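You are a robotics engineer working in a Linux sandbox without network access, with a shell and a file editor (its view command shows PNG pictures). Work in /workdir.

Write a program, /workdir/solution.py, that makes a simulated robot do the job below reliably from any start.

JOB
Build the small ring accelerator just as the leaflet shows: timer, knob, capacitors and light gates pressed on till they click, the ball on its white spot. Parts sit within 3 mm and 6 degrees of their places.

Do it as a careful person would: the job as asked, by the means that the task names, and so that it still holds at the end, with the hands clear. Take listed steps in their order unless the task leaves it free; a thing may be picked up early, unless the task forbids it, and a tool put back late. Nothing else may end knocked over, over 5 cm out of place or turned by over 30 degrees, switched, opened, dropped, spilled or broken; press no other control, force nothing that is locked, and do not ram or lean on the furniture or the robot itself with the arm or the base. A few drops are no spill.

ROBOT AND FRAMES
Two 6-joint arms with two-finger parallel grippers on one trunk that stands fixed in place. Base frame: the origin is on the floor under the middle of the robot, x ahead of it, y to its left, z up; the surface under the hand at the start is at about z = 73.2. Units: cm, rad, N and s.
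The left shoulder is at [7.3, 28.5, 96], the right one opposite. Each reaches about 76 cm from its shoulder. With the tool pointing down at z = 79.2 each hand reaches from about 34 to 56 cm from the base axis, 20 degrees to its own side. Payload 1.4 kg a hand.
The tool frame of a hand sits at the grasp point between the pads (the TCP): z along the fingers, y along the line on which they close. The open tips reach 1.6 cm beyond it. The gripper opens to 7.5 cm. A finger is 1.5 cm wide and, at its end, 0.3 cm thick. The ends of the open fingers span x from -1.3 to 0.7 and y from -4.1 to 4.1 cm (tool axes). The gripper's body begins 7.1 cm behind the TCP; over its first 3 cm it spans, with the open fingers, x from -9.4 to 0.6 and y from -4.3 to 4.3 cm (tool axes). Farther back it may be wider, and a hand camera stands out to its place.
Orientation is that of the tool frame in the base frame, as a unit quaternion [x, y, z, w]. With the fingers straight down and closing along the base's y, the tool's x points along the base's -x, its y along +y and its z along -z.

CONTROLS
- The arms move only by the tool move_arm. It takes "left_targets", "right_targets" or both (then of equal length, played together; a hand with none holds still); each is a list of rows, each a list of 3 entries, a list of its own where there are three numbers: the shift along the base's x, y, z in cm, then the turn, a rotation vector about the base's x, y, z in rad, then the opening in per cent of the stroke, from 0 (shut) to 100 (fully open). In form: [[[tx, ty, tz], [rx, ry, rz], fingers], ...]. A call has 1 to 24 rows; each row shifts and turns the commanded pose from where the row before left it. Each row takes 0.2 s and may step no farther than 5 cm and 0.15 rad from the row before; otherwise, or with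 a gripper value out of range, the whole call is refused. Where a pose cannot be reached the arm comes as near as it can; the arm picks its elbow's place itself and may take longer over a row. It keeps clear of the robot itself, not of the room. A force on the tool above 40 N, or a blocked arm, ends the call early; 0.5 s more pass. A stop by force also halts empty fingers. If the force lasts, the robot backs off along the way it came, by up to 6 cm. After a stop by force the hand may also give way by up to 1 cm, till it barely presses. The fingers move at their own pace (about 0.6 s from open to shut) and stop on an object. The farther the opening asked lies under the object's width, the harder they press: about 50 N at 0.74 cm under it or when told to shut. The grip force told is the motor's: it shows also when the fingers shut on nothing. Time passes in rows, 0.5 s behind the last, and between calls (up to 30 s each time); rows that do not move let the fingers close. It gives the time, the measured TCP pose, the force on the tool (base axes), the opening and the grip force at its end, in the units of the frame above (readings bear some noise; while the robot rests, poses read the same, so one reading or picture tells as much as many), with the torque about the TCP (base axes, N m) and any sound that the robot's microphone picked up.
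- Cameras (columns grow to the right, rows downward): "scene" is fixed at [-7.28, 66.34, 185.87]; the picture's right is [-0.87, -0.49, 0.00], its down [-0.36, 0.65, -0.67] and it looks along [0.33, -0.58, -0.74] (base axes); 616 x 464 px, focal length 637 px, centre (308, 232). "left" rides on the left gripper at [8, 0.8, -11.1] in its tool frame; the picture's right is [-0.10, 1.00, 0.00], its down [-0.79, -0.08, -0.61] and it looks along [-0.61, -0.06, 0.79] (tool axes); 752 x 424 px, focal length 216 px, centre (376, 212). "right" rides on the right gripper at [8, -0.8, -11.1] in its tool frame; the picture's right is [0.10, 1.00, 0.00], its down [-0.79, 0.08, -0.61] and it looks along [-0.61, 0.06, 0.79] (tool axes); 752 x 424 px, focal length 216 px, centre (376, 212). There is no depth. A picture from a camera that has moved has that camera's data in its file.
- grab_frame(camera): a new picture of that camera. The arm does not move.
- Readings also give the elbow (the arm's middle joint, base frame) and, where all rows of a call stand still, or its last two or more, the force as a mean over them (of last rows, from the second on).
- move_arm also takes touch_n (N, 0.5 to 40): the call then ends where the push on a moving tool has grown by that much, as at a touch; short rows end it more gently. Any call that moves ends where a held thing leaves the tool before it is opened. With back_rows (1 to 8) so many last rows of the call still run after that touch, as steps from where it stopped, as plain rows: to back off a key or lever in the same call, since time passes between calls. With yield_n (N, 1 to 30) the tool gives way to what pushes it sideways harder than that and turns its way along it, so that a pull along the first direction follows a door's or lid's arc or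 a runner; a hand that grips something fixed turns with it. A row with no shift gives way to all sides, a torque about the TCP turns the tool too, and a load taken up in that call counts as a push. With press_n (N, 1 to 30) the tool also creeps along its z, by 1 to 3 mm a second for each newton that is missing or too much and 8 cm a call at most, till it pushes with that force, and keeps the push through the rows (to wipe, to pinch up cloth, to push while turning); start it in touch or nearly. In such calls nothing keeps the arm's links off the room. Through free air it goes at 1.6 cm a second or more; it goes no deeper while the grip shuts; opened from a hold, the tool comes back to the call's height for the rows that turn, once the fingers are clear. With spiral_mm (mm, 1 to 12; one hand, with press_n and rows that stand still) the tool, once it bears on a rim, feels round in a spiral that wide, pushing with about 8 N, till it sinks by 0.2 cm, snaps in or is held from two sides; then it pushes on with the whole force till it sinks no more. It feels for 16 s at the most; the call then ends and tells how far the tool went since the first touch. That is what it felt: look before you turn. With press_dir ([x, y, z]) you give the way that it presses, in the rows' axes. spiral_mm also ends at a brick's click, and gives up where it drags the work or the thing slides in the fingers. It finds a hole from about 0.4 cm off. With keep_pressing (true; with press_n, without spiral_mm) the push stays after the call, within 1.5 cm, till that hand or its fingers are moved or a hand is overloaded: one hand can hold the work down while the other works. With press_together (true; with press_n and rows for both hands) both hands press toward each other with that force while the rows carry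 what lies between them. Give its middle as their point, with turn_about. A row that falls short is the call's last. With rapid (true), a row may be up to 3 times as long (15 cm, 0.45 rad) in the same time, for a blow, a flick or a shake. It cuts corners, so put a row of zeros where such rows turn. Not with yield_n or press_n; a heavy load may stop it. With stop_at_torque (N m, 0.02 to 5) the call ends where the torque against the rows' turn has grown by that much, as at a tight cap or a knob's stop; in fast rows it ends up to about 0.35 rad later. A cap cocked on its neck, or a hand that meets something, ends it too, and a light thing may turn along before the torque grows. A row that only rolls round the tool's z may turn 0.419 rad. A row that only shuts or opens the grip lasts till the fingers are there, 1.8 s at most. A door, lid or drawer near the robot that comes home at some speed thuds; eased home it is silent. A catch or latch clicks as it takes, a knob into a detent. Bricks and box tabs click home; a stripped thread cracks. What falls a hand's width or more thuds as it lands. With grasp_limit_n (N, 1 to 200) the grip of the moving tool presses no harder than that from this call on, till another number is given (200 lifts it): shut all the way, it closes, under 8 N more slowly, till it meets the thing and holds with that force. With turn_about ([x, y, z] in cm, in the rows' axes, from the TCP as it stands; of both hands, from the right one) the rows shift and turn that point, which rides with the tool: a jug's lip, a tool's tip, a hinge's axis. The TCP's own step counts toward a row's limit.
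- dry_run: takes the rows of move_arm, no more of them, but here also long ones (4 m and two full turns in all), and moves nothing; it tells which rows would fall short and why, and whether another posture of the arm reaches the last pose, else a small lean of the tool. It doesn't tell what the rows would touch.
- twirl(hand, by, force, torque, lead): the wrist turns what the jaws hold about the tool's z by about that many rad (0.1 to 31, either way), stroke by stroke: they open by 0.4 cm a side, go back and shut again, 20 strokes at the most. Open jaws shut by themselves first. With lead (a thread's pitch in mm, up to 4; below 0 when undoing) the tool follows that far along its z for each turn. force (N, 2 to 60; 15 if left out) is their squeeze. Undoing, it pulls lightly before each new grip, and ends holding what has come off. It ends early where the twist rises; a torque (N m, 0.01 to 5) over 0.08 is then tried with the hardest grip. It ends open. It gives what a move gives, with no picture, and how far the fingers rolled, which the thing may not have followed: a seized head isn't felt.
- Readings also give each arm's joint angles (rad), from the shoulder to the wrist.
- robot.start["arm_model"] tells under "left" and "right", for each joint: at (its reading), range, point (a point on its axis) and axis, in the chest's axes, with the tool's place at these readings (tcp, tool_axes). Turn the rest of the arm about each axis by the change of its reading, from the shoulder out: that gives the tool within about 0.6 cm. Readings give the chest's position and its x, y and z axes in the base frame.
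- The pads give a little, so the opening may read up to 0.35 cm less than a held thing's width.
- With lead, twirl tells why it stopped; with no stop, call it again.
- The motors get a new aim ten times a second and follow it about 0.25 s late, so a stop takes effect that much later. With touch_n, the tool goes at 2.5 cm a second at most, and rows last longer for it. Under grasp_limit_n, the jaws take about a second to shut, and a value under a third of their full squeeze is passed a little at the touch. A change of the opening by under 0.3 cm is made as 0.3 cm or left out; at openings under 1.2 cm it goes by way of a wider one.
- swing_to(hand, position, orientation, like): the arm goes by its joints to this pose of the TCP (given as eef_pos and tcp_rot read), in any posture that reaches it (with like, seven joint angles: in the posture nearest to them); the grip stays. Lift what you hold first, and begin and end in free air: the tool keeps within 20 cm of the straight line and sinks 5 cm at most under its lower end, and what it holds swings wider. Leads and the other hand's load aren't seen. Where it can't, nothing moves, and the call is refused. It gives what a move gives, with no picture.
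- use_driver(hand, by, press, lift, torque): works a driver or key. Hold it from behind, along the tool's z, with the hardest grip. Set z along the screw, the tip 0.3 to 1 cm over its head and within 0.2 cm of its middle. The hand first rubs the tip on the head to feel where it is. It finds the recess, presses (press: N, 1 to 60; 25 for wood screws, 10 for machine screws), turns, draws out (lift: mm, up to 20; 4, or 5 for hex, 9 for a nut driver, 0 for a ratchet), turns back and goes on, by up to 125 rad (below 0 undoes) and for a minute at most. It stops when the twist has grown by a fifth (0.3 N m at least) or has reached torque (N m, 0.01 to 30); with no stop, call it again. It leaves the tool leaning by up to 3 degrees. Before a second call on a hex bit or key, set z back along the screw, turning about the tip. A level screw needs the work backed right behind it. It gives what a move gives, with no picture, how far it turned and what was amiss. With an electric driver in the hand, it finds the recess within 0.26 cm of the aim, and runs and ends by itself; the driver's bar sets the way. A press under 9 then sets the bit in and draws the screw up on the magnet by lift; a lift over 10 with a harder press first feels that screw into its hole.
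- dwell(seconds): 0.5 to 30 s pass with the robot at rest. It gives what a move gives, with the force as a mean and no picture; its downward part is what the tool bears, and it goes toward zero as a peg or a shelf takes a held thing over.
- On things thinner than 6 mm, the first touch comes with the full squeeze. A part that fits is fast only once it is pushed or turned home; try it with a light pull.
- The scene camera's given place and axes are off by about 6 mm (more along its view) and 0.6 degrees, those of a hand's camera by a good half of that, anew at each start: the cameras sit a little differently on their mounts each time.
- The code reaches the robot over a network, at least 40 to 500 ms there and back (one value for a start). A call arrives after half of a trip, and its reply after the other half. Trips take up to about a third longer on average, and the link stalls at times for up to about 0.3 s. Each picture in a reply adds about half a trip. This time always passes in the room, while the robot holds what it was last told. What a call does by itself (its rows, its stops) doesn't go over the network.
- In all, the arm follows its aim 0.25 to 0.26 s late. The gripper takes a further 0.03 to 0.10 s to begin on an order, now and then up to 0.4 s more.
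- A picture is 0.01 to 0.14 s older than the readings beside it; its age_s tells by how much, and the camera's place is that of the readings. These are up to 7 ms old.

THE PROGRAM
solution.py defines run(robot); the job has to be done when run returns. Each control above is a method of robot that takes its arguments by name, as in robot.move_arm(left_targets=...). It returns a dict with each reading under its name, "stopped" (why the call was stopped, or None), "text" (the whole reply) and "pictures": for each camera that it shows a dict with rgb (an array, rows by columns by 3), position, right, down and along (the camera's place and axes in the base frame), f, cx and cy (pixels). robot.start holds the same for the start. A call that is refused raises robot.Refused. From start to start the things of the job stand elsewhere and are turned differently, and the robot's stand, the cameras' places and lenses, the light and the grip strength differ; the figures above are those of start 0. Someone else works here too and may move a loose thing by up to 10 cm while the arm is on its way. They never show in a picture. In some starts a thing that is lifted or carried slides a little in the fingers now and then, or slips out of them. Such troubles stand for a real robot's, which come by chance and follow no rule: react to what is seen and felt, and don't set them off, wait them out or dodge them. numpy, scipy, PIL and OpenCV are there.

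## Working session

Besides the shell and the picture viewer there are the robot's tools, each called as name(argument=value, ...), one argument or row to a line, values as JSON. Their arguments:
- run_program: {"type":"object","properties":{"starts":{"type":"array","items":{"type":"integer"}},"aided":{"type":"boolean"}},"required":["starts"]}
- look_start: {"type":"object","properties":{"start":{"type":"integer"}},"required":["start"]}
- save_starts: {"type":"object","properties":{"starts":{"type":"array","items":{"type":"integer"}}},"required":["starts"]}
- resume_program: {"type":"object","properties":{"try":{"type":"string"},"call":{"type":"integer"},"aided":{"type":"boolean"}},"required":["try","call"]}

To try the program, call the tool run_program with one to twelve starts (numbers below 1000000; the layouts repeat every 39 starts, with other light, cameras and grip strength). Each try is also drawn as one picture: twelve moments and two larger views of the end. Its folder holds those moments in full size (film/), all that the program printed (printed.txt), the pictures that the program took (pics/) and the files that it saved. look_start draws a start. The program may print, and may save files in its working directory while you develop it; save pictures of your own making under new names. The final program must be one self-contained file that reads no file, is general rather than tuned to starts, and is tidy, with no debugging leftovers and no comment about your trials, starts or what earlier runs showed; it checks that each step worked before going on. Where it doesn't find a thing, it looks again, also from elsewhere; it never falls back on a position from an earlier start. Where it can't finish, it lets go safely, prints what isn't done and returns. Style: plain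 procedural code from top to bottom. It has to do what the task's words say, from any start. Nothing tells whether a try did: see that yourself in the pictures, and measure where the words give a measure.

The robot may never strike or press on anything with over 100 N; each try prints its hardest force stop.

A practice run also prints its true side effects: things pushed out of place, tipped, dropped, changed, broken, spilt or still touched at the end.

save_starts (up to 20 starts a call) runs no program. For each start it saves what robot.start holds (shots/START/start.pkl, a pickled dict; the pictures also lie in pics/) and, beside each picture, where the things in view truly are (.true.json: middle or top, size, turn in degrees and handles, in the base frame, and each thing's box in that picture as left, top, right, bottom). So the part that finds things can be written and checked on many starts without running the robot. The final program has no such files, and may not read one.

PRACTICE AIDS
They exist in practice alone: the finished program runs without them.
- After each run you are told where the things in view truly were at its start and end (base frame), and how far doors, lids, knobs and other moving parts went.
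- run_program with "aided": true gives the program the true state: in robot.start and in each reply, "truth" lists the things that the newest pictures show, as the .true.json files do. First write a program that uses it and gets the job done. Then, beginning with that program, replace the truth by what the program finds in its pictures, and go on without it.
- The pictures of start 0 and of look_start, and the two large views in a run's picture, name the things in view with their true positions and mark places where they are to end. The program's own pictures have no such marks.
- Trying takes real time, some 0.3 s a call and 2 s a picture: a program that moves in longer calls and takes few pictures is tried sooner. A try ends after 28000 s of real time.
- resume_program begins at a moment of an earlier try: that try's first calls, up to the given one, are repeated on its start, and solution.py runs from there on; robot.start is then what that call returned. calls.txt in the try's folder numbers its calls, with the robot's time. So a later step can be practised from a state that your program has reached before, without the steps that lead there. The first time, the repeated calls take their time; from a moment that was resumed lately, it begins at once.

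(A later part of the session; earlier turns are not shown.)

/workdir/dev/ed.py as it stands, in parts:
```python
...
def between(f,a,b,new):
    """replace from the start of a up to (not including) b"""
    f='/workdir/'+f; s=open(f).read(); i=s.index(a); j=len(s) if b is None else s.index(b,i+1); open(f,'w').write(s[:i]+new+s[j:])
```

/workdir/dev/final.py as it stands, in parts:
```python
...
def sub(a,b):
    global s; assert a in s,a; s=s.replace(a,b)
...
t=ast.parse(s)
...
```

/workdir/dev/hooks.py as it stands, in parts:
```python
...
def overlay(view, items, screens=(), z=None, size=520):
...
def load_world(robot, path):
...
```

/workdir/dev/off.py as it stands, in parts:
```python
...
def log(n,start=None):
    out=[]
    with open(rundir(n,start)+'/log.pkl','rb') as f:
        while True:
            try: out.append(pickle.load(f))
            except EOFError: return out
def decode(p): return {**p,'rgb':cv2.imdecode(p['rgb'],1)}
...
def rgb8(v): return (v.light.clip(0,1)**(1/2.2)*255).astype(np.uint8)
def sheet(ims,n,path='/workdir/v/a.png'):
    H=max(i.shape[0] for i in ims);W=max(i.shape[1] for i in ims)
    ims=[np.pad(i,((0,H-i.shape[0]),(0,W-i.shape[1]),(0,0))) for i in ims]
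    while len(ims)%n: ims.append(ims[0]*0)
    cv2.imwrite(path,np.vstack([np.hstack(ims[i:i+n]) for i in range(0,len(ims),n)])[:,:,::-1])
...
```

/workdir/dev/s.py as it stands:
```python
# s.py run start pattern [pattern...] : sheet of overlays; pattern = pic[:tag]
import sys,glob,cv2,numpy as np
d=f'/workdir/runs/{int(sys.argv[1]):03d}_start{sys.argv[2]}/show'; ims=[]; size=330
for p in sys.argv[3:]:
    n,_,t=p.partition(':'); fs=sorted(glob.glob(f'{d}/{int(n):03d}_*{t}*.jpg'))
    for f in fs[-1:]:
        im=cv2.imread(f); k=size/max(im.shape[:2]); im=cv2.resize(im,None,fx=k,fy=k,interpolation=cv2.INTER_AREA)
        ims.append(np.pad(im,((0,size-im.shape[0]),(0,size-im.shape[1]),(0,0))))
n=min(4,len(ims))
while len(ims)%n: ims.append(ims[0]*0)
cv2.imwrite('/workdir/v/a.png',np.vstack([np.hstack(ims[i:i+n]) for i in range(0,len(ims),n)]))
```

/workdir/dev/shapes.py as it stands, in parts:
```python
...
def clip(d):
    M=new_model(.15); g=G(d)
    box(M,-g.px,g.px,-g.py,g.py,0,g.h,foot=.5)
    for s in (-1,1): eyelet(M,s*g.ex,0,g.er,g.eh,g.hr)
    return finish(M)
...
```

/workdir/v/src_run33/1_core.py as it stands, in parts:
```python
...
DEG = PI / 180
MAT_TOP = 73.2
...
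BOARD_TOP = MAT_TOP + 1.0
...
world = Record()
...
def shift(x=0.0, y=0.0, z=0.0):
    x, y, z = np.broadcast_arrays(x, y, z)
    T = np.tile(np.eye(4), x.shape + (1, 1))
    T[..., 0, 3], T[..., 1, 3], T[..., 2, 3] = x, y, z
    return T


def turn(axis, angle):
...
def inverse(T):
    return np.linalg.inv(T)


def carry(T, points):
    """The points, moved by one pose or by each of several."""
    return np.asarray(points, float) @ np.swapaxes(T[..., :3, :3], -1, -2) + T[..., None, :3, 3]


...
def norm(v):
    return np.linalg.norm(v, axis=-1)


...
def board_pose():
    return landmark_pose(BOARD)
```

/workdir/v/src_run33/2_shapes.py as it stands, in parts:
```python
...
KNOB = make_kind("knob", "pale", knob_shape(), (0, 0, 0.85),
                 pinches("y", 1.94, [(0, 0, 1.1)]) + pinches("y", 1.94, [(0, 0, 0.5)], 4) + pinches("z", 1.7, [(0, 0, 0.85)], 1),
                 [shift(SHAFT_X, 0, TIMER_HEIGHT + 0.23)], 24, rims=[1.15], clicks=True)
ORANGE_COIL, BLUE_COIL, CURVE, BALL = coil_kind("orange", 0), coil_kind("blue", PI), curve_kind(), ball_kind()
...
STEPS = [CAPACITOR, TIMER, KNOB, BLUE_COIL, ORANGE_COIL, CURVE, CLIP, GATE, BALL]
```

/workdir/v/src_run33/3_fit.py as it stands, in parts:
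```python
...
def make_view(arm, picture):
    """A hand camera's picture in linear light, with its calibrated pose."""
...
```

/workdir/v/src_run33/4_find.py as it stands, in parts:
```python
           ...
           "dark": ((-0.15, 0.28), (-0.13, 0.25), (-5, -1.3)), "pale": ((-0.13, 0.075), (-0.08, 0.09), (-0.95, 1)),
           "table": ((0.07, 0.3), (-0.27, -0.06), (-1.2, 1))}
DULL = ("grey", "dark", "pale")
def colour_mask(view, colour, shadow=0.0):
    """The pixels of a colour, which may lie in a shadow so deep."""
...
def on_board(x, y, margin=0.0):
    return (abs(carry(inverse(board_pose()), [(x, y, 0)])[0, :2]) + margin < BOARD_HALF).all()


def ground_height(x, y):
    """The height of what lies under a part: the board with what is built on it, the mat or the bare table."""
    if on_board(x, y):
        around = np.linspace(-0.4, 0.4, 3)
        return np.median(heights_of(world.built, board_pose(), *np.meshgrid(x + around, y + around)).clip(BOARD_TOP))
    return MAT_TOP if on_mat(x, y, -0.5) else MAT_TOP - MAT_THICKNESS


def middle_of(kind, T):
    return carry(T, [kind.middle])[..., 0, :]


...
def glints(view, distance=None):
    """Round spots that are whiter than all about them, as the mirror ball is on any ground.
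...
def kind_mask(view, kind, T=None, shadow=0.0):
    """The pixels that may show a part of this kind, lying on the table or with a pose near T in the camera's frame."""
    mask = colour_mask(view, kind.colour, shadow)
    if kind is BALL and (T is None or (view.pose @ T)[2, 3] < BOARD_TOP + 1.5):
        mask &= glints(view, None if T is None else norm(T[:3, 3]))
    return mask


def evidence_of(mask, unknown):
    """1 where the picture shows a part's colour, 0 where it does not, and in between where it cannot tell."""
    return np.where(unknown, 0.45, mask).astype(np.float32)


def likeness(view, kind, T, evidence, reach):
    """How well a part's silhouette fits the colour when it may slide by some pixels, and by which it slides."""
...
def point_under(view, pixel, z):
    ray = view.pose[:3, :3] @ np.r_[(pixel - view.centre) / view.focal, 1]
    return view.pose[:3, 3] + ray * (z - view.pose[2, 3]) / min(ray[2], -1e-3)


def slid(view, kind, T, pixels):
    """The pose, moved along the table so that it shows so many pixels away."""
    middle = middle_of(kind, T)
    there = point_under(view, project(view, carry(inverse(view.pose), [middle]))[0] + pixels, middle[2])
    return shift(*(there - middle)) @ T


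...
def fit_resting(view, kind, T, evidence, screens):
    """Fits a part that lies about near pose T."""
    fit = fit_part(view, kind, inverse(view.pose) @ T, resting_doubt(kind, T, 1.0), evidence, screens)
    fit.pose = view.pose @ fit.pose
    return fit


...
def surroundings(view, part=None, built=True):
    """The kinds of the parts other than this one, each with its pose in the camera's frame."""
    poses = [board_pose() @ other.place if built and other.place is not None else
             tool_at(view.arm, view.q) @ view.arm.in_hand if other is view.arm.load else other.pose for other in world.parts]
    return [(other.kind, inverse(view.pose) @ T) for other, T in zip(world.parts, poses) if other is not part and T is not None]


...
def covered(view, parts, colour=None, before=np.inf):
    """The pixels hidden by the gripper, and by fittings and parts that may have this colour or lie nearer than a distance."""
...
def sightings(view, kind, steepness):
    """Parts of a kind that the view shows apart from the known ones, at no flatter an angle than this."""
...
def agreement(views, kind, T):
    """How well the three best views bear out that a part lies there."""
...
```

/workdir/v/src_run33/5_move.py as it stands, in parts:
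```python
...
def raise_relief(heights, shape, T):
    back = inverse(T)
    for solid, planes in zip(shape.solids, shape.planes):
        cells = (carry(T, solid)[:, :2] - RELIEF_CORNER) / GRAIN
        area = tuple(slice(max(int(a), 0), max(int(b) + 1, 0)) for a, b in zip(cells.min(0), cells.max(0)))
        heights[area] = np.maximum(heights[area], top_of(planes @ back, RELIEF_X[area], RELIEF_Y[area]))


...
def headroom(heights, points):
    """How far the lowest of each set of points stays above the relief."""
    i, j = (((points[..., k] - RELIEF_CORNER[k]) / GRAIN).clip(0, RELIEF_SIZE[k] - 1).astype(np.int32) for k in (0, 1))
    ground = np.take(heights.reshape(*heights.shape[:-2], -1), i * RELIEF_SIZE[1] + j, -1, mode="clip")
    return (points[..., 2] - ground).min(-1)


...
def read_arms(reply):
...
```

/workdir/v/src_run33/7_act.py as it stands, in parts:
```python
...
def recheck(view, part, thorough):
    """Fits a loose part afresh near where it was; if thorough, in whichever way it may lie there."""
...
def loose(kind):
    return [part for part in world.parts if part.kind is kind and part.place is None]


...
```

```bash
cd /workdir; cat src/6_plan.py; grep -n "def heights_of" -A22 src/*.py
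```

```text
# ---------------------------------------------------------------- planning
# A move takes one part with one grasp either to its place or to a stop on the mat.

MARGINS = np.array([(0.2, np.inf), (0.4, 1.5), (0.8, 0.5), (1.6, 0.2)])
STOP_COST, TIPPING_COST = 3.0, 2.0
PLAY = {"take": 1.0, "fetch": 2.2, "stop": 1.0, "place": 0.6}
# To fetch a far part the jaws may meet it askew; it turns to lie flat between them.
SKEWS = [(shift(z=1) @ turn("z", roll * DEG) @ turn("x", lean * DEG) @ shift(z=-1), 1 + np.hypot(roll, lean) / 8)
         for roll in (-24, -12, 0, 12, 24) for lean in (-24, -12, 0, 12, 24) if 0 < np.hypot(roll, lean) < 30]


def relief_levels(part):
    heights = relief(part)
    return np.array([widened(heights, margin) for margin in MARGINS[:, 0]])


def opened_hands(arm, openings):
    shut = hand_cloud(arm, 0)
    return shut + np.minimum(openings, STROKE)[:, None, None] * (hand_cloud(arm, 1) - shut)


def posture_costs(arm, kind, tools, q, purpose):
    """Joints near their limits, a straight elbow and leaning tools are poor; at a place, so is a slanting view."""
    costs = 8 * (0.16 - slack(q)).clip(0)
    costs += (6 if purpose == "place" else 1.5) * (0.9 - q[:, 2]).clip(0) + 12 * (0.68 - q[:, 2]).clip(0)
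    lean = np.arccos(-tools[:, 2, 2].clip(-1, 1))
    if purpose != "place":
        return costs + 0.4 * lean ** 2
    slant = np.arccos(tools[:, 2, :3] @ unit(arm.mount[:3, 3]))
    if kind is BALL:
        # The fingers are to close along the track, so that they keep the ball from rolling when it is let go.
        # Its distance from the camera is known only roughly, which does no harm in a view from straight above.
        return costs + 12 * (tools[:, :3, 1] @ board_pose()[:3, 1]) ** 2 + 20 * slant ** 2
    return costs + (lean / (0.3 if kind.clicks else 0.5)) ** 2 + 1.5 * slant ** 2


def blind_costs(arm, kind, T, tools):
    """The robot's own shelf may hide a part from the hand's camera, at the grasp or above it."""
    eyes, middle = (tools @ arm.mount)[:, :3, 3], middle_of(kind, T)
    return sum(5.0 * ~in_sight(eyes + [-0.5, 0, up], middle - [back, 0, 0]) for up in (0, 5) for back in (0, min(kind.radius, 2)))


def viable_grasps(kind, T, purpose, skew=np.eye(4)):
    """The twins and grasps that come from above and clear both the part itself and its ground."""
    own = np.full(RELIEF_SIZE, MAT_TOP - 0.4, np.float32)
    raise_relief(own, kind.shape, T)
    tools = (T @ kind.twins)[:, None] @ (kind.tools @ skew)
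    twin, grasp = np.nonzero((tools[..., 2, 2] < -0.45) & (abs(tools[..., 2, 1]) < 0.3))
    free = headroom(own, carry(tools[twin, grasp], opened_hands(world.arms[0], kind.widths[grasp] + PLAY[purpose]))) > 0
    return twin[free], grasp[free]


def grasp_costs(kind, T, levels, purpose, skew=np.eye(4), viable=None):
    """For each arm and grasp: its cost on a part with pose T, and on which twin of that pose."""
    twin, grasp = viable or viable_grasps(kind, T, purpose, skew)
    tools = (T @ kind.twins)[twin] @ kind.tools[grasp] @ skew
    costs = np.full((2, len(kind.twins), len(kind.tools)), np.inf)
    for arm, table in zip(world.arms, costs):
        q, raised = joints_for(arm, np.array([tools, shift(z=2 + kind.engage) @ tools]))
        k = np.flatnonzero((slack(q) > 0.04) & (slack(raised) > 0.03))
        if len(k):
            hands = opened_hands(arm, kind.widths[grasp[k]] + PLAY[purpose])
            rooms = headroom(levels, carry(tools[k], hands))
            cost = posture_costs(arm, kind, tools[k], q[k], purpose)
            if T[0, 3] < SHELF_EDGE + 14:
                rooms = np.minimum(rooms, 10 * headroom(ROBOT_BODY, carry(stated_tool(arm, q[k]), hands)))
                cost += blind_costs(arm, kind, T, tools[k])
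            if purpose != "place":
                eyes = (tools[k] @ arm.mount)[:, :3, 3]
                cost += sum(2.0 * ~in_sight(eyes + [0, 0, up], middle_of(kind, T), levels[0]) for up in (0, 5))
            cost += 3 * (0.4 - rooms[0]).clip(0)
            cost += np.where(rooms < 0.12, MARGINS[:, 1:], 0).sum(0)
            table[twin[k], grasp[k]] = np.where(headroom(levels[-1], arm_cloud(arm, q[k])) > 0.5, cost, np.inf)
    return costs.min(1), costs.argmin(1)


def stops_for(kind, rest, levels):
    """Poses in which a part can be set down on free bits of the mat."""
    free = (levels[0] < MAT_TOP + 0.05) & on_mat(RELIEF_X, RELIEF_Y, 0.5)
    room = cv2.distanceTransform(free.astype(np.uint8), cv2.DIST_L2, 5) * GRAIN
    stops, points = [], kind.shape.points[::2]
    for arms in (world.arms, world.arms[1:]):
        away = np.max([abs(np.hypot(RELIEF_X - arm.base[0, 3], RELIEF_Y - arm.base[1, 3]) - 36) for arm in arms], 0)
        merit = np.where(room > 2.5, np.minimum(room, kind.radius + 5) - 0.3 * (away - 4).clip(0), -np.inf)
        for _ in range(5):
            cell = np.unravel_index(merit.argmax(), merit.shape)
            if np.isfinite(merit[cell]):
                x, y = RELIEF_X[cell], RELIEF_Y[cell]
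                merit[np.hypot(RELIEF_X - x, RELIEF_Y - y) < 4] = -np.inf
                poses = shift(x, y, MAT_TOP) @ turn("z", np.arange(0, 360 / len(kind.twins), 30) * DEG) @ rest
                clouds = carry(poses, points)
                stops += list(poses[(headroom(levels[2], clouds) > -0.1) & on_mat(clouds[..., 0], clouds[..., 1], 0.3).all(1)])
    return stops


def rests_of(kind):
    """The ways in which a part may be set down; any will do for a kind that has been upset."""
    return kind.rests if kind.name in world.upset else kind.rests[:kind.usual_rests]


def overturned(part):
    usual = part.kind.rests[:part.kind.usual_rests] @ part.kind.twins[:, None]
    return (usual[..., 2, :3] @ part.pose[2, :3]).max() < 0.8


def leanings(kind, rest):
    """Poses on an edge from which a part, once let go, is sure to tip over into this rest."""
    poses = []
    for axis, side in itertools.product("xy", (-1, 1)):
        T, steeper = turn(axis, side * np.array([25, 33]) * DEG) @ rest
        if rest_pose(kind.shape, kind.middle, -steeper[2, :3])[2, :3] @ rest[2, :3] > 0.99:
            poses.append(shift(z=-carry(T, np.concatenate(kind.shape.solids))[:, 2].min()) @ T)
    return poses


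def free_places(kind):
    return [place for place in kind.places if all(part.place is not place for part in world.parts)]


def plan_move(part, places):
    """The first move of the cheapest way to bring a part to one of the places or, without any, out of the way."""
    kind, levels = part.kind, relief_levels(part)
    ways = [(*grasp_costs(kind, part.pose, levels, "take"), np.eye(4), 0.0)]
    if kind is not BALL and (ways[0][0] + kind.costs + part.blame).min() > 3:
        ways += [(*grasp_costs(kind, part.pose, levels, "fetch", skew), skew, cost) for skew, cost in SKEWS]
    offers = np.array([costs + extra for costs, _, _, extra in ways])
    taking = offers.min(0) + kind.costs + part.blame
    if not np.isfinite(taking).any():
        return None
    ends = [board_pose() @ shift(z=0.4 * kind.drop) @ place for place in places]
    tables = [grasp_costs(kind, T, levels, "place") for T in ends]
    totals = np.array([costs for costs, _ in tables] + [np.full(taking.shape, np.inf)])
    stop_cost = STOP_COST + part.stops
    if (taking + totals).min() > taking.min() + totals.min() + stop_cost + 0.5 or not np.isfinite(totals).any():
        landings = []
        for rest in rests_of(kind):
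            stops = [T for T in stops_for(kind, rest, levels) if places or norm(T[:2, 3] - part.pose[:2, 3]) > 8]
            flat = len(landings) + np.arange(len(stops))
            for release in [rest] + (leanings(kind, rest) if places and overturned(part) else []):
                viable = viable_grasps(kind, shift(30, 0, MAT_TOP) @ release, "stop")
                poses = [T @ inverse(rest) @ release for T in stops]
                tables += [grasp_costs(kind, T, levels, "stop", viable=viable) for T in poses]
                ends += poses
                landings += list(flat)
        at_stops = np.array([costs for costs, _ in tables[len(places):]]).reshape(-1, *taking.shape)
        direct, fees = totals[:-1], stop_cost + TIPPING_COST * (landings != np.arange(len(landings)))
        onward = np.full(len(at_stops), np.inf if places else 0.0)
        for _ in range(4):
            totals = np.concatenate([direct, at_stops + (fees + onward[landings])[:, None, None], totals[-1:]])
            onward = np.minimum(onward, (at_stops + kind.costs + totals.min(0)).min((1, 2)))
    end, a, g = np.unravel_index((taking + totals).argmin(), totals.shape)
    if not np.isfinite(taking[a, g] + totals[end, a, g]):
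        return None
    _, twins, skew, askew = ways[offers[:, a, g].argmin()]
    twin_here, twin_there = kind.twins[twins[a, g]], kind.twins[tables[end][1][a, g]]
    return Record(part=part, arm=world.arms[a], index=(a, g), grasp=twin_here @ kind.tools[g], skew=skew,
                  width=kind.widths[g], play=PLAY["fetch" if askew else "take"], twin=twin_there @ inverse(twin_here),
                  place=places[end] if end < len(places) else None, end=ends[end], cost=taking[a, g] + totals[end, a, g])


def blame_for(move):
    """What a move that fails adds to the cost of its grasp and of those like it."""
    kind, (a, g) = move.part.kind, move.index
    unlike = norm(((kind.twins @ kind.tools[g])[:, None] - kind.tools)[..., :3, :].reshape(len(kind.twins), -1, 12)).min(0)
    return np.outer(np.where(np.arange(2) == a, 1, 0.3), np.exp(-unlike ** 2))


def in_the_way(part):
    """The nearest loose part of the kit without which this one could be moved."""
    others = [other for other in world.parts if other is not part and other.pose is not None and other.kind.places]
    for other in sorted(others, key=lambda other: norm(other.pose[:3, 3] - part.pose[:3, 3]))[:4]:
        T, other.pose = other.pose, None
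        move = plan_move(part, free_places(part.kind))
        other.pose = T
        if move is not None:
            return other
    return None


def ways_to_push(part):
    """The free shifts along the table that leave a part easier to grip, with their costs, the best ones first."""
    kind, levels, T = part.kind, relief_levels(part), laid_down(part.kind, part.pose)
    ground = widened(np.where(ROBOT_BODY > 0, MAT_TOP - MAT_THICKNESS, relief(part)).astype(np.float32), 0.2)

    def cost_at(end):
        reach = min(norm((end - arm.base)[:2, 3]) for arm in world.arms)
        from_shelf = np.hypot(end[0, 3] - SHELF_EDGE + 8, max(abs(end[1, 3]) - SHELF_HALF, 0)) - 8
        grasp = min((grasp_costs(kind, end, levels, "take")[0] + kind.costs + part.blame).min(), 15)
        return max(reach - 60, 0) + 3 * max(6 - from_shelf, 0) + 0.15 * (grasp + norm((end - board_pose())[:2, 3]))

    offers, staying = [], cost_at(T)
    for heading, length in itertools.product(np.arange(0, 360, 15) * DEG, (3, 5)):
        way = length * np.array([np.cos(heading), np.sin(heading), 0])
        end = shift(*way) @ T
        room = headroom(ground, carry(shift(*np.outer(way, np.linspace(0.2, 1, 6))) @ T, kind.shape.points[::2])).min()
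        if room > -0.3 and may_lie_at(*middle_of(kind, end)[:2]):
            gain = staying - cost_at(end)
            tried = sum(unit(way) @ unit(other) > 0.8 for other in part.vain_pushes)
            offers += [(2 * (room < -0.1) + 3 * tried - gain, way)] * int(gain > 0.1 * length)
    return sorted(offers, key=lambda offer: offer[0])


def plan_push(part):
    """The arm, the tool pose with the shut fingertips behind the part or else on it, and the shift to push it by."""
    kind, middle = part.kind, middle_of(part.kind, part.pose)
    heights, others = widened(relief(), 0.2), widened(relief(part), 0.4)
    top = carry(part.pose, kind.shape.points)[:, 2].max() - middle[2]
    yaw, lean, roll, behind = (grid.ravel() for grid in np.meshgrid(
        np.arange(0, 360, 15) * DEG, np.array([15, 35, 48, 55, 60]) * DEG, np.arange(0, 360, 30) * DEG,
        np.arange(-2.5, kind.radius + 2, 0.5)))
    turns = turn("z", yaw) @ turn("y", lean) @ DOWN @ turn("z", roll) @ shift(z=0.6 - FINGER_TIP)
    offers = []
    for (way_cost, way), arm in itertools.product(ways_to_push(part)[:20], world.arms):
        hand, tools = hand_cloud(arm, 0), shift(*(middle - np.outer(behind, unit(way))).T) @ turns
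        k = np.flatnonzero(slack(joints_for(arm, tools)) > 0.04)
        lifts = 0.1 - headroom(heights, carry(tools[k], hand[hand[:, 2] > -2.2]))
        tools = shift(z=lifts) @ tools[k]
        q = joints_for(arm, np.array([tools, shift(*way) @ tools, shift(z=1.5) @ tools]))
        costs = way_cost + 4 * lifts.clip(0) + 0.3 * abs(behind[k]) + 3 * (behind[k] < 0.5)
        costs += lean[k] ** 2 + 8 * (0.3 - slack(q).min(0)).clip(0)
        usable = (slack(q).min(0) > 0.04) & (lifts < top + 1) & ((behind[k] > 0) | (lifts > top))
        k = np.argsort(np.where(usable, costs, np.inf))[:min(usable.sum(), 1500)]
        body = hand[hand[:, 2] < -0.5]
        rooms = [headroom(others, carry(shift(*share * way) @ tools[k], body)) for share in (0, 0.5, 1)]
        rooms += [headroom(ROBOT_BODY, carry(stated_tool(arm, q[0, k]), hand)), headroom(others, arm_cloud(arm, q[0, k]))]
        offers += [(costs[i], arm, tools[i], way) for i in k[np.min(rooms, 0) > 0.4][:1]]
    return min(offers, key=lambda offer: offer[0])[1:] if offers else None


def stop_for_load(arm):
    """The best stop for the part as it sits in the hand."""
    kind = Record(**{**vars(arm.load.kind), "tools": inverse(arm.in_hand)[None], "widths": np.array([arm.width])})
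    levels, a, offers = relief_levels(arm.load), int(arm is world.arms[1]), []
    for rest in rests_of(kind):
        viable = viable_grasps(kind, shift(30, 0, MAT_TOP) @ rest, "stop")
        for T in stops_for(kind, rest, levels):
            costs, twins = grasp_costs(kind, T, levels, "stop", viable=viable)
            offers.append((costs[a, 0], T @ kind.twins[twins[a, 0]]))
    cost, T = min(offers, key=lambda offer: offer[0], default=(np.inf, None))
    if not np.isfinite(cost):
        raise Trouble("there is no room to set the part down")
    return T
src/5_move.py:40:def heights_of(shape, T, x, y):
src/5_move.py-41-    back = inverse(T)
src/5_move.py-42-    return np.max([top_of(planes @ back, x, y) for planes in shape.planes], 0)
src/5_move.py-43-
src/5_move.py-44-
src/5_move.py-45-def raise_relief(heights, shape, T):
src/5_move.py-46-    back = inverse(T)
src/5_move.py-47-    for solid, planes in zip(shape.solids, shape.planes):
src/5_move.py-48-        cells = (carry(T, solid)[:, :2] - RELIEF_CORNER) / GRAIN
src/5_move.py-49-        area = tuple(slice(max(int(a), 0), max(int(b) + 1, 0)) for a, b in zip(cells.min(0), cells.max(0)))
src/5_move.py-50-        heights[area] = np.maximum(heights[area], top_of(planes @ back, RELIEF_X[area], RELIEF_Y[area]))
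src/5_move.py-51-
src/5_move.py-52-
src/5_move.py-53-def relief(without=None):
src/5_move.py-54-    """The relief with the board and all parts that lie about, but for one."""
src/5_move.py-55-    heights = fixed_relief(without) if without and without.kind is BALL and without.pose is not None else world.fixed.copy()
src/5_move.py-56-    if world.board_known:
src/5_move.py-57-        raise_relief(heights, world.built, board_pose())
src/5_move.py-58-    for part in world.parts:
src/5_move.py-59-        if part is not without and part.pose is not None:
src/5_move.py-60-            raise_relief(heights, part.kind.shape, part.pose)
src/5_move.py-61-    return heights
src/5_move.py-62-
```

```bash
cd /workdir; ls runs | sed 's/_start.*//' | uniq -c | tr '\n' ' '; ls runs/031_start147 runs/030_start* | head -30; cat runs/031_start147/calls.txt | head -5; grep -il "left the tool\|leaves the tool" runs/*/calls.txt | wc -l; grep -a "TROUBLE" runs/0[23]*/notes.txt | sed -E 's/.*TROUBLE//' | sort | uniq -c | sort -rn | head -20
```

```text
      1 002       1 003       1 004       1 005       1 006       4 007       8 008       1 009       4 010       1 011       9 012      10 013       1 014       1 015       6 016       8 017      12 018       6 019      12 020       1 021      12 022      10 023       6 025       8 026       8 027       8 028       6 029       6 030      10 031       4 032       6 033 runs/030_start21:
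calls.txt
cp
film
film.png
log.pkl
notes.txt
pics
printed.txt
show
solution.py

runs/030_start30:
calls.txt
cp
film
film.png
log.pkl
notes.txt
pics
printed.txt
show
solution.py

runs/030_start31:
calls.txt
cp
film
film.png
log.pkl
1 3.0 s move_arm
2 5.5 s move_arm
3 5.8 s grab_frame
4 9.4 s move_arm
5 9.7 s grab_frame
0
     52  the grasp does not suit the part as it lies
     21  no grasp suits the part [[69.0, -16.3, 73.7]]
     20  the part is not where it was
     17  no grasp suits the part
     17  dropped
     15  the ball does not lie on its spot
     13  the part does not show between the fingers
     11  in recovery there is no room to set the part down
      8  the fingers have not shut on the part
      6  the arm has not arrived: stopped in row 5 (right hand): the held thing left the tool; the commanded pose is now the measured one
      5  not found [[80.8, -12.3, 73.7]]
      5  not found [[69.0, -16.3, 73.7]]
      4  the fingers have met something
      4  not found []
      4  not found [[73.1, -101.1, 0.7]]
      3  the grasp does not suit the part as it lies [[69.0, -16.3, 73.7]]
      3  the grasp does not suit the part as it lies [[30.3, -37.4, 76.9]]
      3  the arm has not arrived: None
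      3  something lies under the part
      2  the way down is stopped: None
```

```bash
cd /workdir; cat > dev/slips.py <<'E'
import glob,re
for f in sorted(glob.glob('/workdir/runs/0*_start*/notes.txt')):
    L=open(f,errors='ignore').read().splitlines(); last=None
    for i,l in enumerate(L):
        if ' MOVE ' in l: last=l
        if 'TROUBLE' in l and ('left the' in l) and last:
            m=re.search(r'MOVE (.*?) (left|right) \[([^\]]*)\].*to \[([^\]]*)\] (True|False)',last)
            if not m: continue
            fo=next((x for x in L[i:i+40] if ' found '+m[1] in x),'')
            g=re.search(r'\[([-\d. ]*)\] [\d.]+$',fo)
            row=re.search(r'row (\d+)',l)
            print(f.split('/')[3],m[1],'from',[round(float(v)) for v in m[3].split()],'to',[round(float(v)) for v in m[4].split()],m[5],'row',row and row[1],'found',g and [round(float(v)) for v in g[1].split()])
E
python dev/slips.py; head -c 600 runs/031_start127/printed.txt; grep -c . runs/031_start127/calls.txt; grep -v "move_arm$\|grab_frame$\|dwell$" runs/031_start127/calls.txt | head
```

```text
012_start2 blue coil from [54, -33, 75] to [50, -37, 73] False row 5 found [53, -32, 75]
012_start7 light gate from [54, -59, 74] to [30, -57, 73] False row 2 found [29, -57, 75]
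013_start39 knob from [57, -64, 74] to [28, 10, 73] False row 1 found [28, 10, 74]
013_start39 track curve from [54, -5, 74] to [45, -45, 74] True row 5 found [52, -5, 74]
013_start42 capacitor from [42, -2, 75] to [38, -31, 74] True row 17 found [38, -31, 76]
013_start42 track curve from [56, 8, 74] to [26, 5, 73] False row 10 found [43, 2, 74]
013_start55 blue coil from [46, -18, 75] to [45, 13, 74] True row 4 found [45, -17, 75]
013_start7 timer from [30, -62, 74] to [41, -24, 74] True row 4 found [29, -62, 74]
013_start7 track curve from [48, -53, 74] to [34, -34, 74] True row 5 found [47, -52, 74]
016_start12 track curve from [24, 5, 74] to [47, -24, 74] True row 4 found [24, 4, 74]
016_start54 timer from [65, -53, 74] to [41, -41, 73] False row 5 found [64, -53, 74]
018_start81 blue coil from [32, -47, 75] to [47, -24, 74] True row 6 found [33, -48, 75]
018_start92 track curve from [45, 0, 74] to [44, -38, 74] True row 8 found [50, -11, 75]
018_start92 track curve from [55, 4, 74] to [34, 3, 73] False row 4 found [55, 4, 74]
020_start130 blue coil from [21, -65, 75] to [44, -19, 74] True row 5 found [21, -65, 75]
020_start130 orange coil from [26, -52, 75] to [28, -19, 74] True row 22 found [28, -21, 76]
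020_start83 track curve from [40, 6, 74] to [40, -30, 74] True row 4 found [39, 6, 74]
020_start84 track curve from [42, 25, 74] to [28, -18, 74] True row 5 found [42, 23, 74]
020_start88 orange coil from [24, -69, 75] to [28, -24, 74] True row 19 found [35, -45, 76]
022_start21 capacitor from [30, -60, 74] to [36, -56, 73] False row 5 found [29, -61, 74]
022_start27 orange coil from [39, -66, 75] to [25, -30, 74] True row 4 found [38, -66, 75]
026_start2 orange coil from [37, -45, 75] to [43, -5, 74] True row 5 found [37, -44, 75]
026_start30 orange coil from [50, -34, 75] to [37, 1, 74] True row 9 found [50, -29, 75]
026_start30 orange coil from [50, -29, 75] to [37, 1, 74] True row 1 found [37, 1, 76]
027_start30 orange coil from [49, -31, 75] to [55, -27, 73] False row 5 found [48, -31, 75]
028_start2 ball from [62, 0, 74] to [39, -5, 77] True row 18 found [44, 15, 74]
030_start33 orange coil from [28, -57, 75] to [46, -30, 74] True row 5 found [43, -30, 76]
032_start30 knob from [33, -27, 74] to [37, -23, 75] False row 5 found [34, -27, 74]
032_start30 knob from [38, -23, 74] to [37, -23, 74] False row 16 found [25, -22, 74]
Taking up the blue coil afresh: the arm has not arrived: stopped in row 11 (right hand): the held thing left the tool; the commanded pose is now the measured one.
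Taking up the track curve afresh: the arm has not arrived: stopped in row 6 (left hand): the held thing left the tool; the commanded pose is now the measured one.
Taking up the light gate afresh: the arm has not arrived: stopped in row 12 (left hand): the held thing left the tool; the commanded pose is now the measured one.
The accelerator is built.
882
```

```bash
cd /workdir; cat dev/g3.py; cat dev/off.py; grep -a "p\(49\|5[0-5]\)\]" runs/033_start6/notes.txt | cut -c1-170 | head -70
```

```text
from off import *
def at(L,pic):
    n=0
    for i,e in enumerate(L):
        if e['call']=='grab_frame':
            n+=1
            if n==pic:
                S.load_world(None,e['world']); read_arms([x for x in L[:i] if x['call']!='grab_frame'][-1]); arm=world.arms[e['args']['camera']=='right']
                return make_view(arm,decode(e['pictures'][arm.name])),e.get('truth')
if __name__=='__main__':
  ims=[]
  for s,pics in ((3,(88,91,92)),(7,(88,95,98,99)),(12,(101,102,103,105)),(30,(90,91,94,101,108))):
    L=log(32,s)
    for pic in pics:
        v,tr=at(L,pic)
        t=[t for t in tr if 'clip' in t['name'] and t.get('tilt',0)>60]
        if not t: print(s,pic,'none'); continue
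        t=t[0]; c=np.array(t['centre'])
        part=min([p for p in world.parts if p.kind is CLIP],key=lambda p:0 if p.pose is None else norm(p.pose[:3,3]-c))
        px=project(v,carry(inverse(v.pose),[c]))[0]
        T=inverse(v.pose)@shift(*c[:2],73.2)
        ev,sc=setting(v,part,T); out=[]; row=[]
        for r in CLIP.rests:
            k=Record(**{**vars(CLIP),'rests':r[None],'usual_rests':1})
            f=search_part(v,k,ev,px,int(v.focal/T[2,3])+1,sc,False)
            out.append(f and f"{f.match:.2f}/{f.score:.2f}/{f.merit:.2f}")
            if f: row.append(cv2.resize(S.overlay(v,[(CLIP.shape,inverse(v.pose)@f.pose)],sc),(130,130)))
        print(s,pic,round(t['tilt']),out); ims+=(row+[row[0]*0]*4)[:4]
  sheet(ims,8)
# offline access to logged tries
import sys, pickle, glob, os, numpy as np, cv2
sys.path.insert(0,'/workdir')
import solution as S
from solution import *
S.SHOW.on=False
def rundir(n,start=None): return sorted(glob.glob(f'/workdir/runs/{n:03d}_start{"*" if start is None else start}'))[0]
def log(n,start=None):
    out=[]
    with open(rundir(n,start)+'/log.pkl','rb') as f:
        while True:
            try: out.append(pickle.load(f))
            except EOFError: return out
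def decode(p): return {**p,'rgb':cv2.imdecode(p['rgb'],1)}
def boot(L):
    st=dict(L[0]); st['pictures']={c:decode(p) for c,p in st['pictures'].items()}
    set_up(Record(start=st))
def views(L,final=True,only=None):
    """picture number -> view"""
    out={}; n=0; last=[e for e in L if 'state' in e][-1]['state']
    for i,e in enumerate(L[1:],1):
        if e['call']!='grab_frame':
            read_arms(e); continue
        n+=1; c=e['args']['camera']
        if c=='scene' or (only and n not in only): continue
        world.state=(last if final else e['state']).copy()
        v=make_view(world.arms[c=='right'],decode(e['pictures'][c])); v.truth=e.get('truth'); v.n=n; v.call=i; v.state=world.state; out[n]=v
    return out
def rgb8(v): return (v.light.clip(0,1)**(1/2.2)*255).astype(np.uint8)
def sheet(ims,n,path='/workdir/v/a.png'):
    H=max(i.shape[0] for i in ims);W=max(i.shape[1] for i in ims)
    ims=[np.pad(i,((0,H-i.shape[0]),(0,W-i.shape[1]),(0,0))) for i in ims]
    while len(ims)%n: ims.append(ims[0]*0)
    cv2.imwrite(path,np.vstack([np.hstack(ims[i:i+n]) for i in range(0,len(ims),n)])[:,:,::-1])
def scat(x,y,lim,title='',c=None,n=300):
    im=np.full((n,n,3),255,np.uint8); P=lambda a,b:(int((a-lim[0])/(lim[1]-lim[0])*n),int(n-(b-lim[2])/(lim[3]-lim[2])*n))
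    cv2.line(im,P(lim[0],0),P(lim[1],0),(170,)*3); cv2.line(im,P(0,lim[2]),P(0,lim[3]),(170,)*3); cv2.line(im,P(-999,-999),P(999,999),(210,)*3); cv2.rectangle(im,(0,0),(n-1,n-1),(0,0,0))
    for i,(a,b) in enumerate(zip(x,y)): cv2.circle(im,P(a,b),2,[(0,0,220),(220,0,0),(0,160,0),(0,0,0)][0 if c is None else int(c[i])],-1)
    cv2.putText(im,title,(4,14),0,.45,(0,0,0)); return im
S.note=lambda *a:None
[553s c221 p49]    refit 0.92 0.82 [-0.2  -0.5   0.98  0.05  0.08  4.56] free -0.14 [-0.19 -1.05 -0.06  0.08  0.11 -5.72]
[553s c221 p49]    settle [-0.28 -0.17  2.16  0.01 -0.05  4.62]
[556s c223 p49]   shut 1.77 50.5 [ 1.25 -0.17 -0.96 -0.37 -0.1   0.18]
[561s c224 p49] SLID dropped knob [34.75 -9.15 81.32] board [1.86 0.07 7.12]
[562s c225 p49] TROUBLE dropped
[565s c227 p49] CHECKPOINT 227
[572s c229 p50] seen knob [40.77 -8.   75.1 ] 0.87 0.68
[572s c229 p50] found knob [40.77 -8.   75.1 ] 0.68
[578s c229 p50] MOVE knob right [40.77 -8.   75.1 ] 1.94 1.0 to [ 43.3  -35.7   73.61] False 7.35 [-0.23  0.53 -0.81]
[589s c231 p51] learn right mat 0.99 71 chi 2.0 [36.23 -9.33  0.  ]
[589s c231 p51]   recheck knob True 0.62 0.78 [  7.61  -6.56   0.52 -10.07   3.03 -90.9 ]
[589s c231 p51] TROUBLE the grasp does not suit the part as it lies
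[592s c233 p51] CHECKPOINT 233
[599s c233 p51] MOVE knob left [40.42 -8.19 75.29] 1.94 1.0 to [27.7  13.9  73.61] False 8.09 [ 0.55  0.21 -0.81]
[622s c236 p52] learn left mat 0.97 74 chi 2.3 [36.23 -9.33  0.  ]
[622s c236 p52]   recheck knob True 0.45 0.79 [ 3.37  0.5  -0.44  2.65 -5.29 -1.64]
[622s c236 p52] seen knob [42.49 -7.35 74.74] 0.76 0.63
[622s c236 p52] found knob [42.49 -7.35 74.74] 0.63
[622s c236 p52] TROUBLE the grasp does not suit the part as it lies
[625s c238 p52] CHECKPOINT 238
[632s c238 p52] MOVE knob right [42.49 -7.35 74.74] 1.94 1.0 to [ 36.45 -52.5   74.14] False 15.58 [ 0.01 -0.04 -1.  ]
[653s c241 p53] learn right mat 1.0 83 chi 2.6 [36.23 -9.33  0.  ]
[653s c241 p53]   recheck knob True 0.38 0.34 [-12.81  -5.21   1.34 -12.15  -4.27   3.33]
[653s c241 p53] seen knob [40.45 -8.2  75.2 ] 1.18 0.91
[653s c241 p53] found knob [40.45 -8.2  75.2 ] 0.91
[653s c241 p53] TROUBLE the grasp does not suit the part as it lies
[656s c243 p53] CHECKPOINT 243
[656s c243 p53] CHECKPOINT 243
[663s c245 p54] seen knob [61.06  1.61 73.95] 0.83 0.69
[663s c245 p54] found knob [61.06  1.61 73.95] 0.69
[675s c247 p55] learn right mat 1.0 43 chi 2.2 [36.23 -9.33  0.  ]
[676s c247 p55]   recheck knob True 0.72 0.35 [-1.29 -6.09 -0.25  0.01 -0.   -2.72]
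[676s c247 p55] TROUBLE no grasp suits the part
[679s c249 p55] CHECKPOINT 249
```

```bash
cd /workdir; python dev/s.py 33 6 50:seen 51:hover 52:hover 52:seen 53:hover 53:seen 54:hover 55:hover
```

```text
(no output)
```

View /workdir/v/a.png

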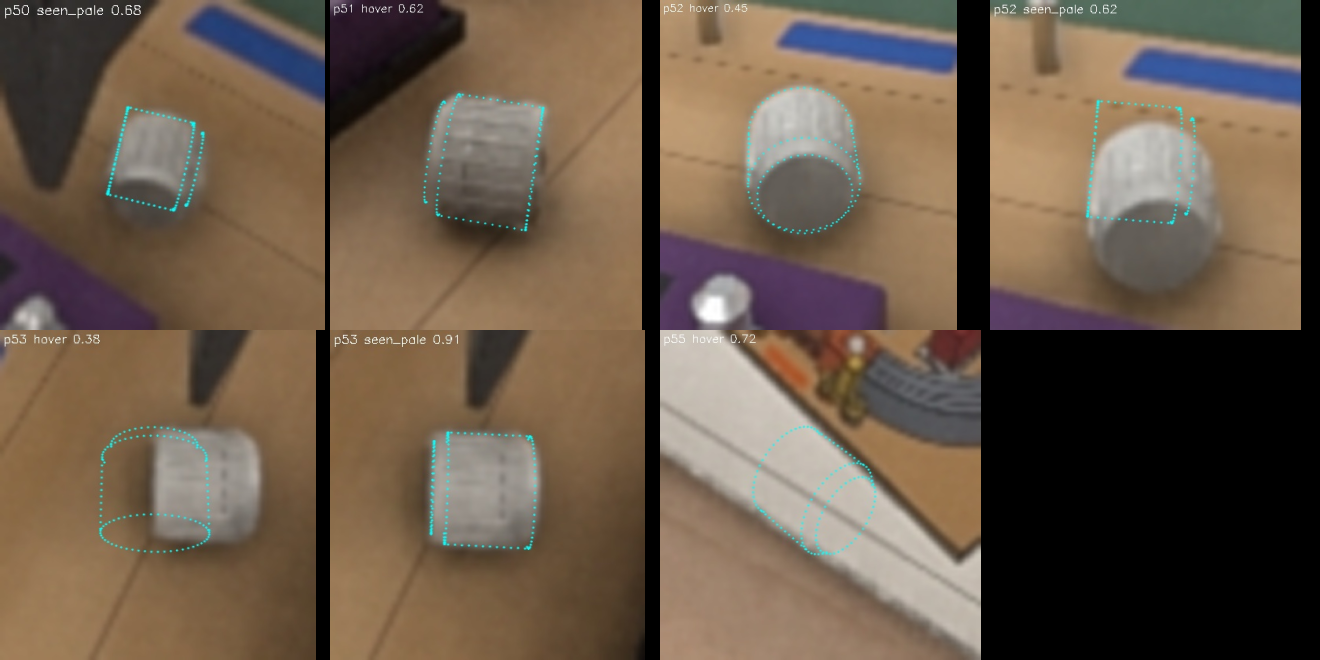

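```bash
cd /workdir; cat dev/ed.py; cat > dev/e1.py <<'E'
from ed import *
between('4_find.py','def search_part(','def surroundings(','''def best_turns(view, kind, rest, evidence, pixel, reach, level=None):
    """The poses in which a part in this rest best fits the colour at a pixel, on the ground or at a level above it."""
    x, y, _ = point_under(view, pixel, (level or MAT_TOP) + middle_of(kind, rest)[2])
    if level and not on_board(x, y):
        return []
    yaws = np.arange(0, 360 / (len(kind.twins) if abs(rest[2, 2]) > 0.9 else 1), 15) * DEG
    poses = shift(x, y, level or ground_height(x, y)) @ turn("z", yaws) @ rest
    matches, slides = zip(*(likeness(view, kind, inverse(view.pose) @ T, evidence, reach) for T in poses))
    best = matches >= np.maximum(np.roll(matches, 1), np.roll(matches, -1)).clip(0.35)
    return [(matches[k], slid(view, kind, poses[k], slides[k])) for k in np.flatnonzero(best)]


def piled_turns(view, kind, rests, evidence, pixel, reach):
    """The same for a dropped part, which may have come to lie on top of the built ones."""
    tries = [found for rest, level in itertools.product(rests, BOARD_TOP + np.arange(0, 4, 1.3))
             for found in best_turns(view, kind, rest, evidence, pixel, reach, level)]
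    heights = world.fixed.copy()
    raise_relief(heights, world.built, board_pose())
    return [(match, T) for match, T in tries if abs(headroom(heights, carry(T, kind.shape.points))) < 0.8]


def search_part(view, kind, evidence, pixel, reach, screens, any_rest):
    """The best of all ways in which a part may lie near a pixel."""
    found, upset = [], kind.name in world.upset
    for unusual, rests in enumerate((kind.rests[:kind.usual_rests], kind.rests[kind.usual_rests:] if any_rest else [])):
        grounded = [found for rest in rests for found in best_turns(view, kind, rest, evidence, pixel, reach)]
        piled = piled_turns(view, kind, rests, evidence, pixel, reach) if upset and kind is not BALL else []
        for tries, handicap in ((grounded, 0), (piled, 0.03)):
            for _, T in sorted(tries, key=lambda found: -found[0])[:5]:
                found.append(fit_resting(view, kind, T, evidence, screens))
                found[-1].merit -= handicap + 0.05 * unusual
        if found and max(fit.match for fit in found) > 0.8 and not upset:
            break
    return max(found, key=lambda fit: fit.merit, default=None)


''')
E
cp -r src /tmp/src_before; cd dev && python e1.py; cd ..; grep -n "def search_part" -A3 src/4_find.py; cat mk.sh
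```

```text
def sub(f,a,b,n=1):
    f='/workdir/'+f; s=open(f).read(); assert a in s,(f,a); open(f,'w').write(s.replace(a,b) if n==0 else s.replace(a,b,n))
def between(f,a,b,new):
    """replace from the start of a up to (not including) b"""
    f='/workdir/'+f; s=open(f).read(); i=s.index(a); j=len(s) if b is None else s.index(b,i+1); open(f,'w').write(s[:i]+new+s[j:])
224:def search_part(view, kind, evidence, pixel, reach, screens, any_rest):
225-    """The best of all ways in which a part may lie near a pixel."""
226-    back, found = inverse(view.pose), []
227-    for rests in (kind.rests[:kind.usual_rests], kind.rests[kind.usual_rests:] if any_rest else []):
#!/bin/bash
# mk.sh [extra files]: development build
cd /workdir; cat src/*.py "$@" dev/hooks.py > solution.py; python -m py_compile solution.py && wc -l solution.pyTraceback (most recent call last):
  File "/workdir/dev/e1.py", line 2, in <module>
    between('4_find.py','def search_part(','def surroundings(','''def best_turns(view, kind, rest, evidence, pixel, reach, level=None):
    ~~~~~~~^^^^^^^^^^^^^^^^^^^^^^^^^^^^^^^^^^^^^^^^^^^^^^^^^^^^^^^^^^^^^^^^^^^^^^^^^^^^^^^^^^^^^^^^^^^^^^^^^^^^^^^^^^^^^^^^^^^^^^^^^^^^
        """The poses in which a part in this rest best fits the colour at a pixel, on the ground or at a level above it."""
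        ^^^^^^^^^^^^^^^^^^^^^^^^^^^^^^^^^^^^^^^^^^^^^^^^^^^^^^^^^^^^^^^^^^^^^^^^^^^^^^^^^^^^^^^^^^^^^^^^^^^^^^^^^^^^^^^^^^^
    ...<33 lines>...
    
    
    ''')
    ^^^^
  File "/workdir/dev/ed.py", line 5, in between
    f='/workdir/'+f; s=open(f).read(); i=s.index(a); j=len(s) if b is None else s.index(b,i+1); open(f,'w').write(s[:i]+new+s[j:])
                       ~~~~^^^
FileNotFoundError: [Errno 2] No such file or directory: '/workdir/4_find.py'
```

```bash
cd /workdir; sed -i "s#between('4_find.py'#between('src/4_find.py'#; s/\[found for rest, level/[guess for rest, level/; s/for found in best_turns/for guess in best_turns/; s/\[found for rest in rests/[guess for rest in rests/; s/key=lambda found: -found\[0\]/key=lambda guess: -guess[0]/" dev/e1.py
cat >> dev/e1.py <<'E'
sub('src/4_find.py','''           "table": ((0.07, 0.3), (-0.27, -0.06), (-1.2, 1))}''','''           "table": ((0.07, 0.3), (-0.27, -0.06), (-1.2, 1)), "tinted": ((-0.13, 0.18), (-0.25, 0.09), (-1.6, 1))}''')
sub('src/4_find.py','''        mask &= glints(view, None if T is None else norm(T[:3, 3]))
''','''        mask &= glints(view, None if T is None else norm(T[:3, 3]))
    if kind is KNOB and T is not None and (view.pose @ T)[2, 3] < BOARD_TOP + 2 and on_board(*(view.pose @ T)[:2, 3], 1):
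        # Lying on the board, its shaded side is tinted brown.
        mask |= colour_mask(view, "tinted")
''')
E
cd dev && python e1.py; cd ..; ./mk.sh dev/t_d.py
cat > dev/g4.py <<'E'
# dropped parts on the board: sightings in logged views against the truth
from off import *
import time as tm
def views_of(L):
    n=0; last=None
    for i,e in enumerate(L):
        if e['call']=='grab_frame':
            n+=1; yield n,e,last
        else: last=e
def load(e,last):
    S.load_world(None,e['world']); read_arms(last); arm=world.arms[e['args']['camera']=='right']
    return make_view(arm,decode(e['pictures'][arm.name]))
if __name__=='__main__':
  run,start,name,a,b=int(sys.argv[1]),int(sys.argv[2]),sys.argv[3],int(sys.argv[4]),int(sys.argv[5]); ims=[]
  L=log(run,start)
  for n,e,last in views_of(L):
    if not a<=n<=b: continue
    v=load(e,last); kind=[k for k in STEPS if name in k.name][0]; world.upset.add(kind.name)
    part=[p for p in loose(kind)][0]; part.pose=None; colour_mask(v,'mat')
    t0=tm.time(); fits=sightings(v,kind,0.62); out=[]
    for f in fits:
        m=middle_of(kind,f.pose); part.pose=f.pose; r=recheck(v,part,True); part.pose=None
        out.append(f"{np.round(m,1)} {f.match:.2f}/{f.score:.2f} agree {agreement([v],kind,f.pose):.2f} re {np.round(middle_of(kind,r.pose),1)} {r.match:.2f}/{r.score:.2f}")
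        ims.append(cv2.resize(S.overlay(v,[(kind.shape,inverse(v.pose)@r.pose)],[]),(240,240)))
    print(n,f"{tm.time()-t0:.1f}s",[(t['centre'],round(t.get('tilt',0))) for t in e.get('truth') or [] if name in t['name'] and t['centre'][2]>(77 if name=='curve' else 0)],out)
  sheet(ims,6)
E
cd dev; python g4.py 33 4 curve 93 112
```

```text
2804 solution.py
93 5.1s [([42.2, -12.2, 78.6], 10)] []
94 0.0s [([42.2, -12.2, 78.6], 10)] []
95 0.0s [([42.2, -12.2, 78.6], 10)] []
96 0.0s [([42.2, -12.2, 78.6], 10)] []
97 0.0s [([42.2, -12.2, 78.6], 10)] []
98 0.0s [([42.2, -12.2, 78.6], 10)] []
99 0.0s [([42.2, -12.2, 78.6], 10)] []
100 0.0s [([42.2, -12.2, 78.6], 10)] []
101 0.0s [([42.2, -12.2, 78.6], 10)] []
102 0.0s [([42.2, -12.2, 78.6], 10)] []
103 0.0s [([42.2, -12.2, 78.6], 10)] []
104 0.0s [([42.2, -12.2, 78.6], 10)] []
105 0.0s [([42.2, -12.2, 78.6], 10)] []
106 0.0s [([42.2, -12.2, 78.6], 10)] []
107 0.0s [([42.2, -12.2, 78.6], 10)] []
108 0.0s [([42.2, -12.2, 78.6], 10)] []
109 0.0s [([42.2, -12.2, 78.6], 10)] []
110 0.0s [([42.2, -12.2, 78.6], 10)] []
111 0.0s [([42.2, -12.2, 78.6], 10)] []
112 0.0s [([42.2, -12.2, 78.6], 10)] []Traceback (most recent call last):
  File "/workdir/dev/g4.py", line 26, in <module>
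    sheet(ims,6)
    ~~~~~^^^^^^^
  File "/workdir/dev/off.py", line 31, in sheet
    H=max(i.shape[0] for i in ims);W=max(i.shape[1] for i in ims)
ValueError: max() iterable argument is empty
```

```bash
cd /workdir; grep -n "def load_world" -B14 -A14 dev/hooks.py; grep -n "world" dev/hooks.py | head -20
```

```text
59-def save_world():
60-    """a checkpoint to resume from"""
61-    os.makedirs('cp', exist_ok=True)
62-    pickle.dump(world_dict(), open(f'cp/{SHOW.call:04d}.pkl', 'wb')); note('CHECKPOINT', SHOW.call)
63-try: START = int(os.getcwd().split('_start')[-1])
64-except ValueError: START = 0
65-CAP = Record(time=1e9, troubles=3)
66-def checkpoint(kind):
67-    save_world()
68-    return time.time() - T0 > CAP.time or sum(p.failures for p in world.parts if p.kind is kind) >= CAP.troubles
69-def set_up_resume(robot, path):
70-    load_world(robot, path)
71-    read_arms(robot.start)
72-    for arm in world.arms: arm.aim = stated_tool(arm, arm.q)
73:def load_world(robot, path):
74-    d = pickle.load(open(path, 'rb')) if isinstance(path, str) else dict(path); SHOW.call, SHOW.pic = d.pop('SHOW')
75-    world.__dict__.update(d); world.robot = robot
76-    world.parts = [Record(**p) for p in d['parts']]
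77-    for p in world.parts:
78-        p.__dict__.setdefault('vain_pushes', []); p.__dict__.setdefault('doubted', []); p.__dict__.setdefault('misses', 0)
79-        p.kind = [k for k in BY_SIZE if k.name == p.kind][0]
80-        if p.place is not None: p.place = p.kind.places[p.place]
81-    world.arms = [Record(**a) for a in d['arms']]
82-    for a in world.arms:
83-        if a.load is not None: a.load = world.parts[a.load]
84-    world.fixed = fixed_relief()
85-    world.built = joined([(BARE_BOARD, shift())] + [(p.kind.shape, p.place) for p in world.parts if p.place is not None])
35:        if hasattr(world, 'state'): d['state'] = world.state.copy()
36:        if name == 'grab_frame': d['world'] = world_dict()
52:def world_dict():
53:    d = {k: v for k, v in world.__dict__.items() if k not in ('robot', 'reply', 'built', 'fixed', 'parts', 'arms')}
55:    d['parts'] = [{**p.__dict__, 'kind': p.kind.name, 'place': place(p), 'blame': 0} for p in world.parts]
56:    d['arms'] = [{**a.__dict__, 'load': None if a.load is None else [p is a.load for p in world.parts].index(True)} for a in world.arms]
59:def save_world():
62:    pickle.dump(world_dict(), open(f'cp/{SHOW.call:04d}.pkl', 'wb')); note('CHECKPOINT', SHOW.call)
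67:    save_world()
68:    return time.time() - T0 > CAP.time or sum(p.failures for p in world.parts if p.kind is kind) >= CAP.troubles
70:    load_world(robot, path)
72:    for arm in world.arms: arm.aim = stated_tool(arm, arm.q)
73:def load_world(robot, path):
75:    world.__dict__.update(d); world.robot = robot
76:    world.parts = [Record(**p) for p in d['parts']]
77:    for p in world.parts:
81:    world.arms = [Record(**a) for a in d['arms']]
82:    for a in world.arms:
83:        if a.load is not None: a.load = world.parts[a.load]
84:    world.fixed = fixed_relief()
```

```bash
cd /workdir/dev; cat > g5.py <<'E'
from g4 import *
L=log(33,4); ims=[]
for n,e,last in views_of(L):
    if n in (93,94,95,96):
        v=load(e,last); world.upset.add(CURVE.name)
        for p in loose(CURVE): p.pose=None
        ev=evidence_of(kind_mask(v,CURVE),covered(v,surroundings(v)))
        print(n,len(loose(CURVE)),(ev==1).sum(), world.arms[1].load)
        ims+= [rgb8(v)[::-1,::-1], np.dstack([(ev*255).astype(np.uint8)]*3)[::-1,::-1]]
sheet([cv2.resize(i,None,fx=.5,fy=.5) for i in ims],4)
E
python g5.py | cut -c1-200
```

```text
93 1 3918 None
94 1 4245 None
95 1 6073 None
96 1 3970 None
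```

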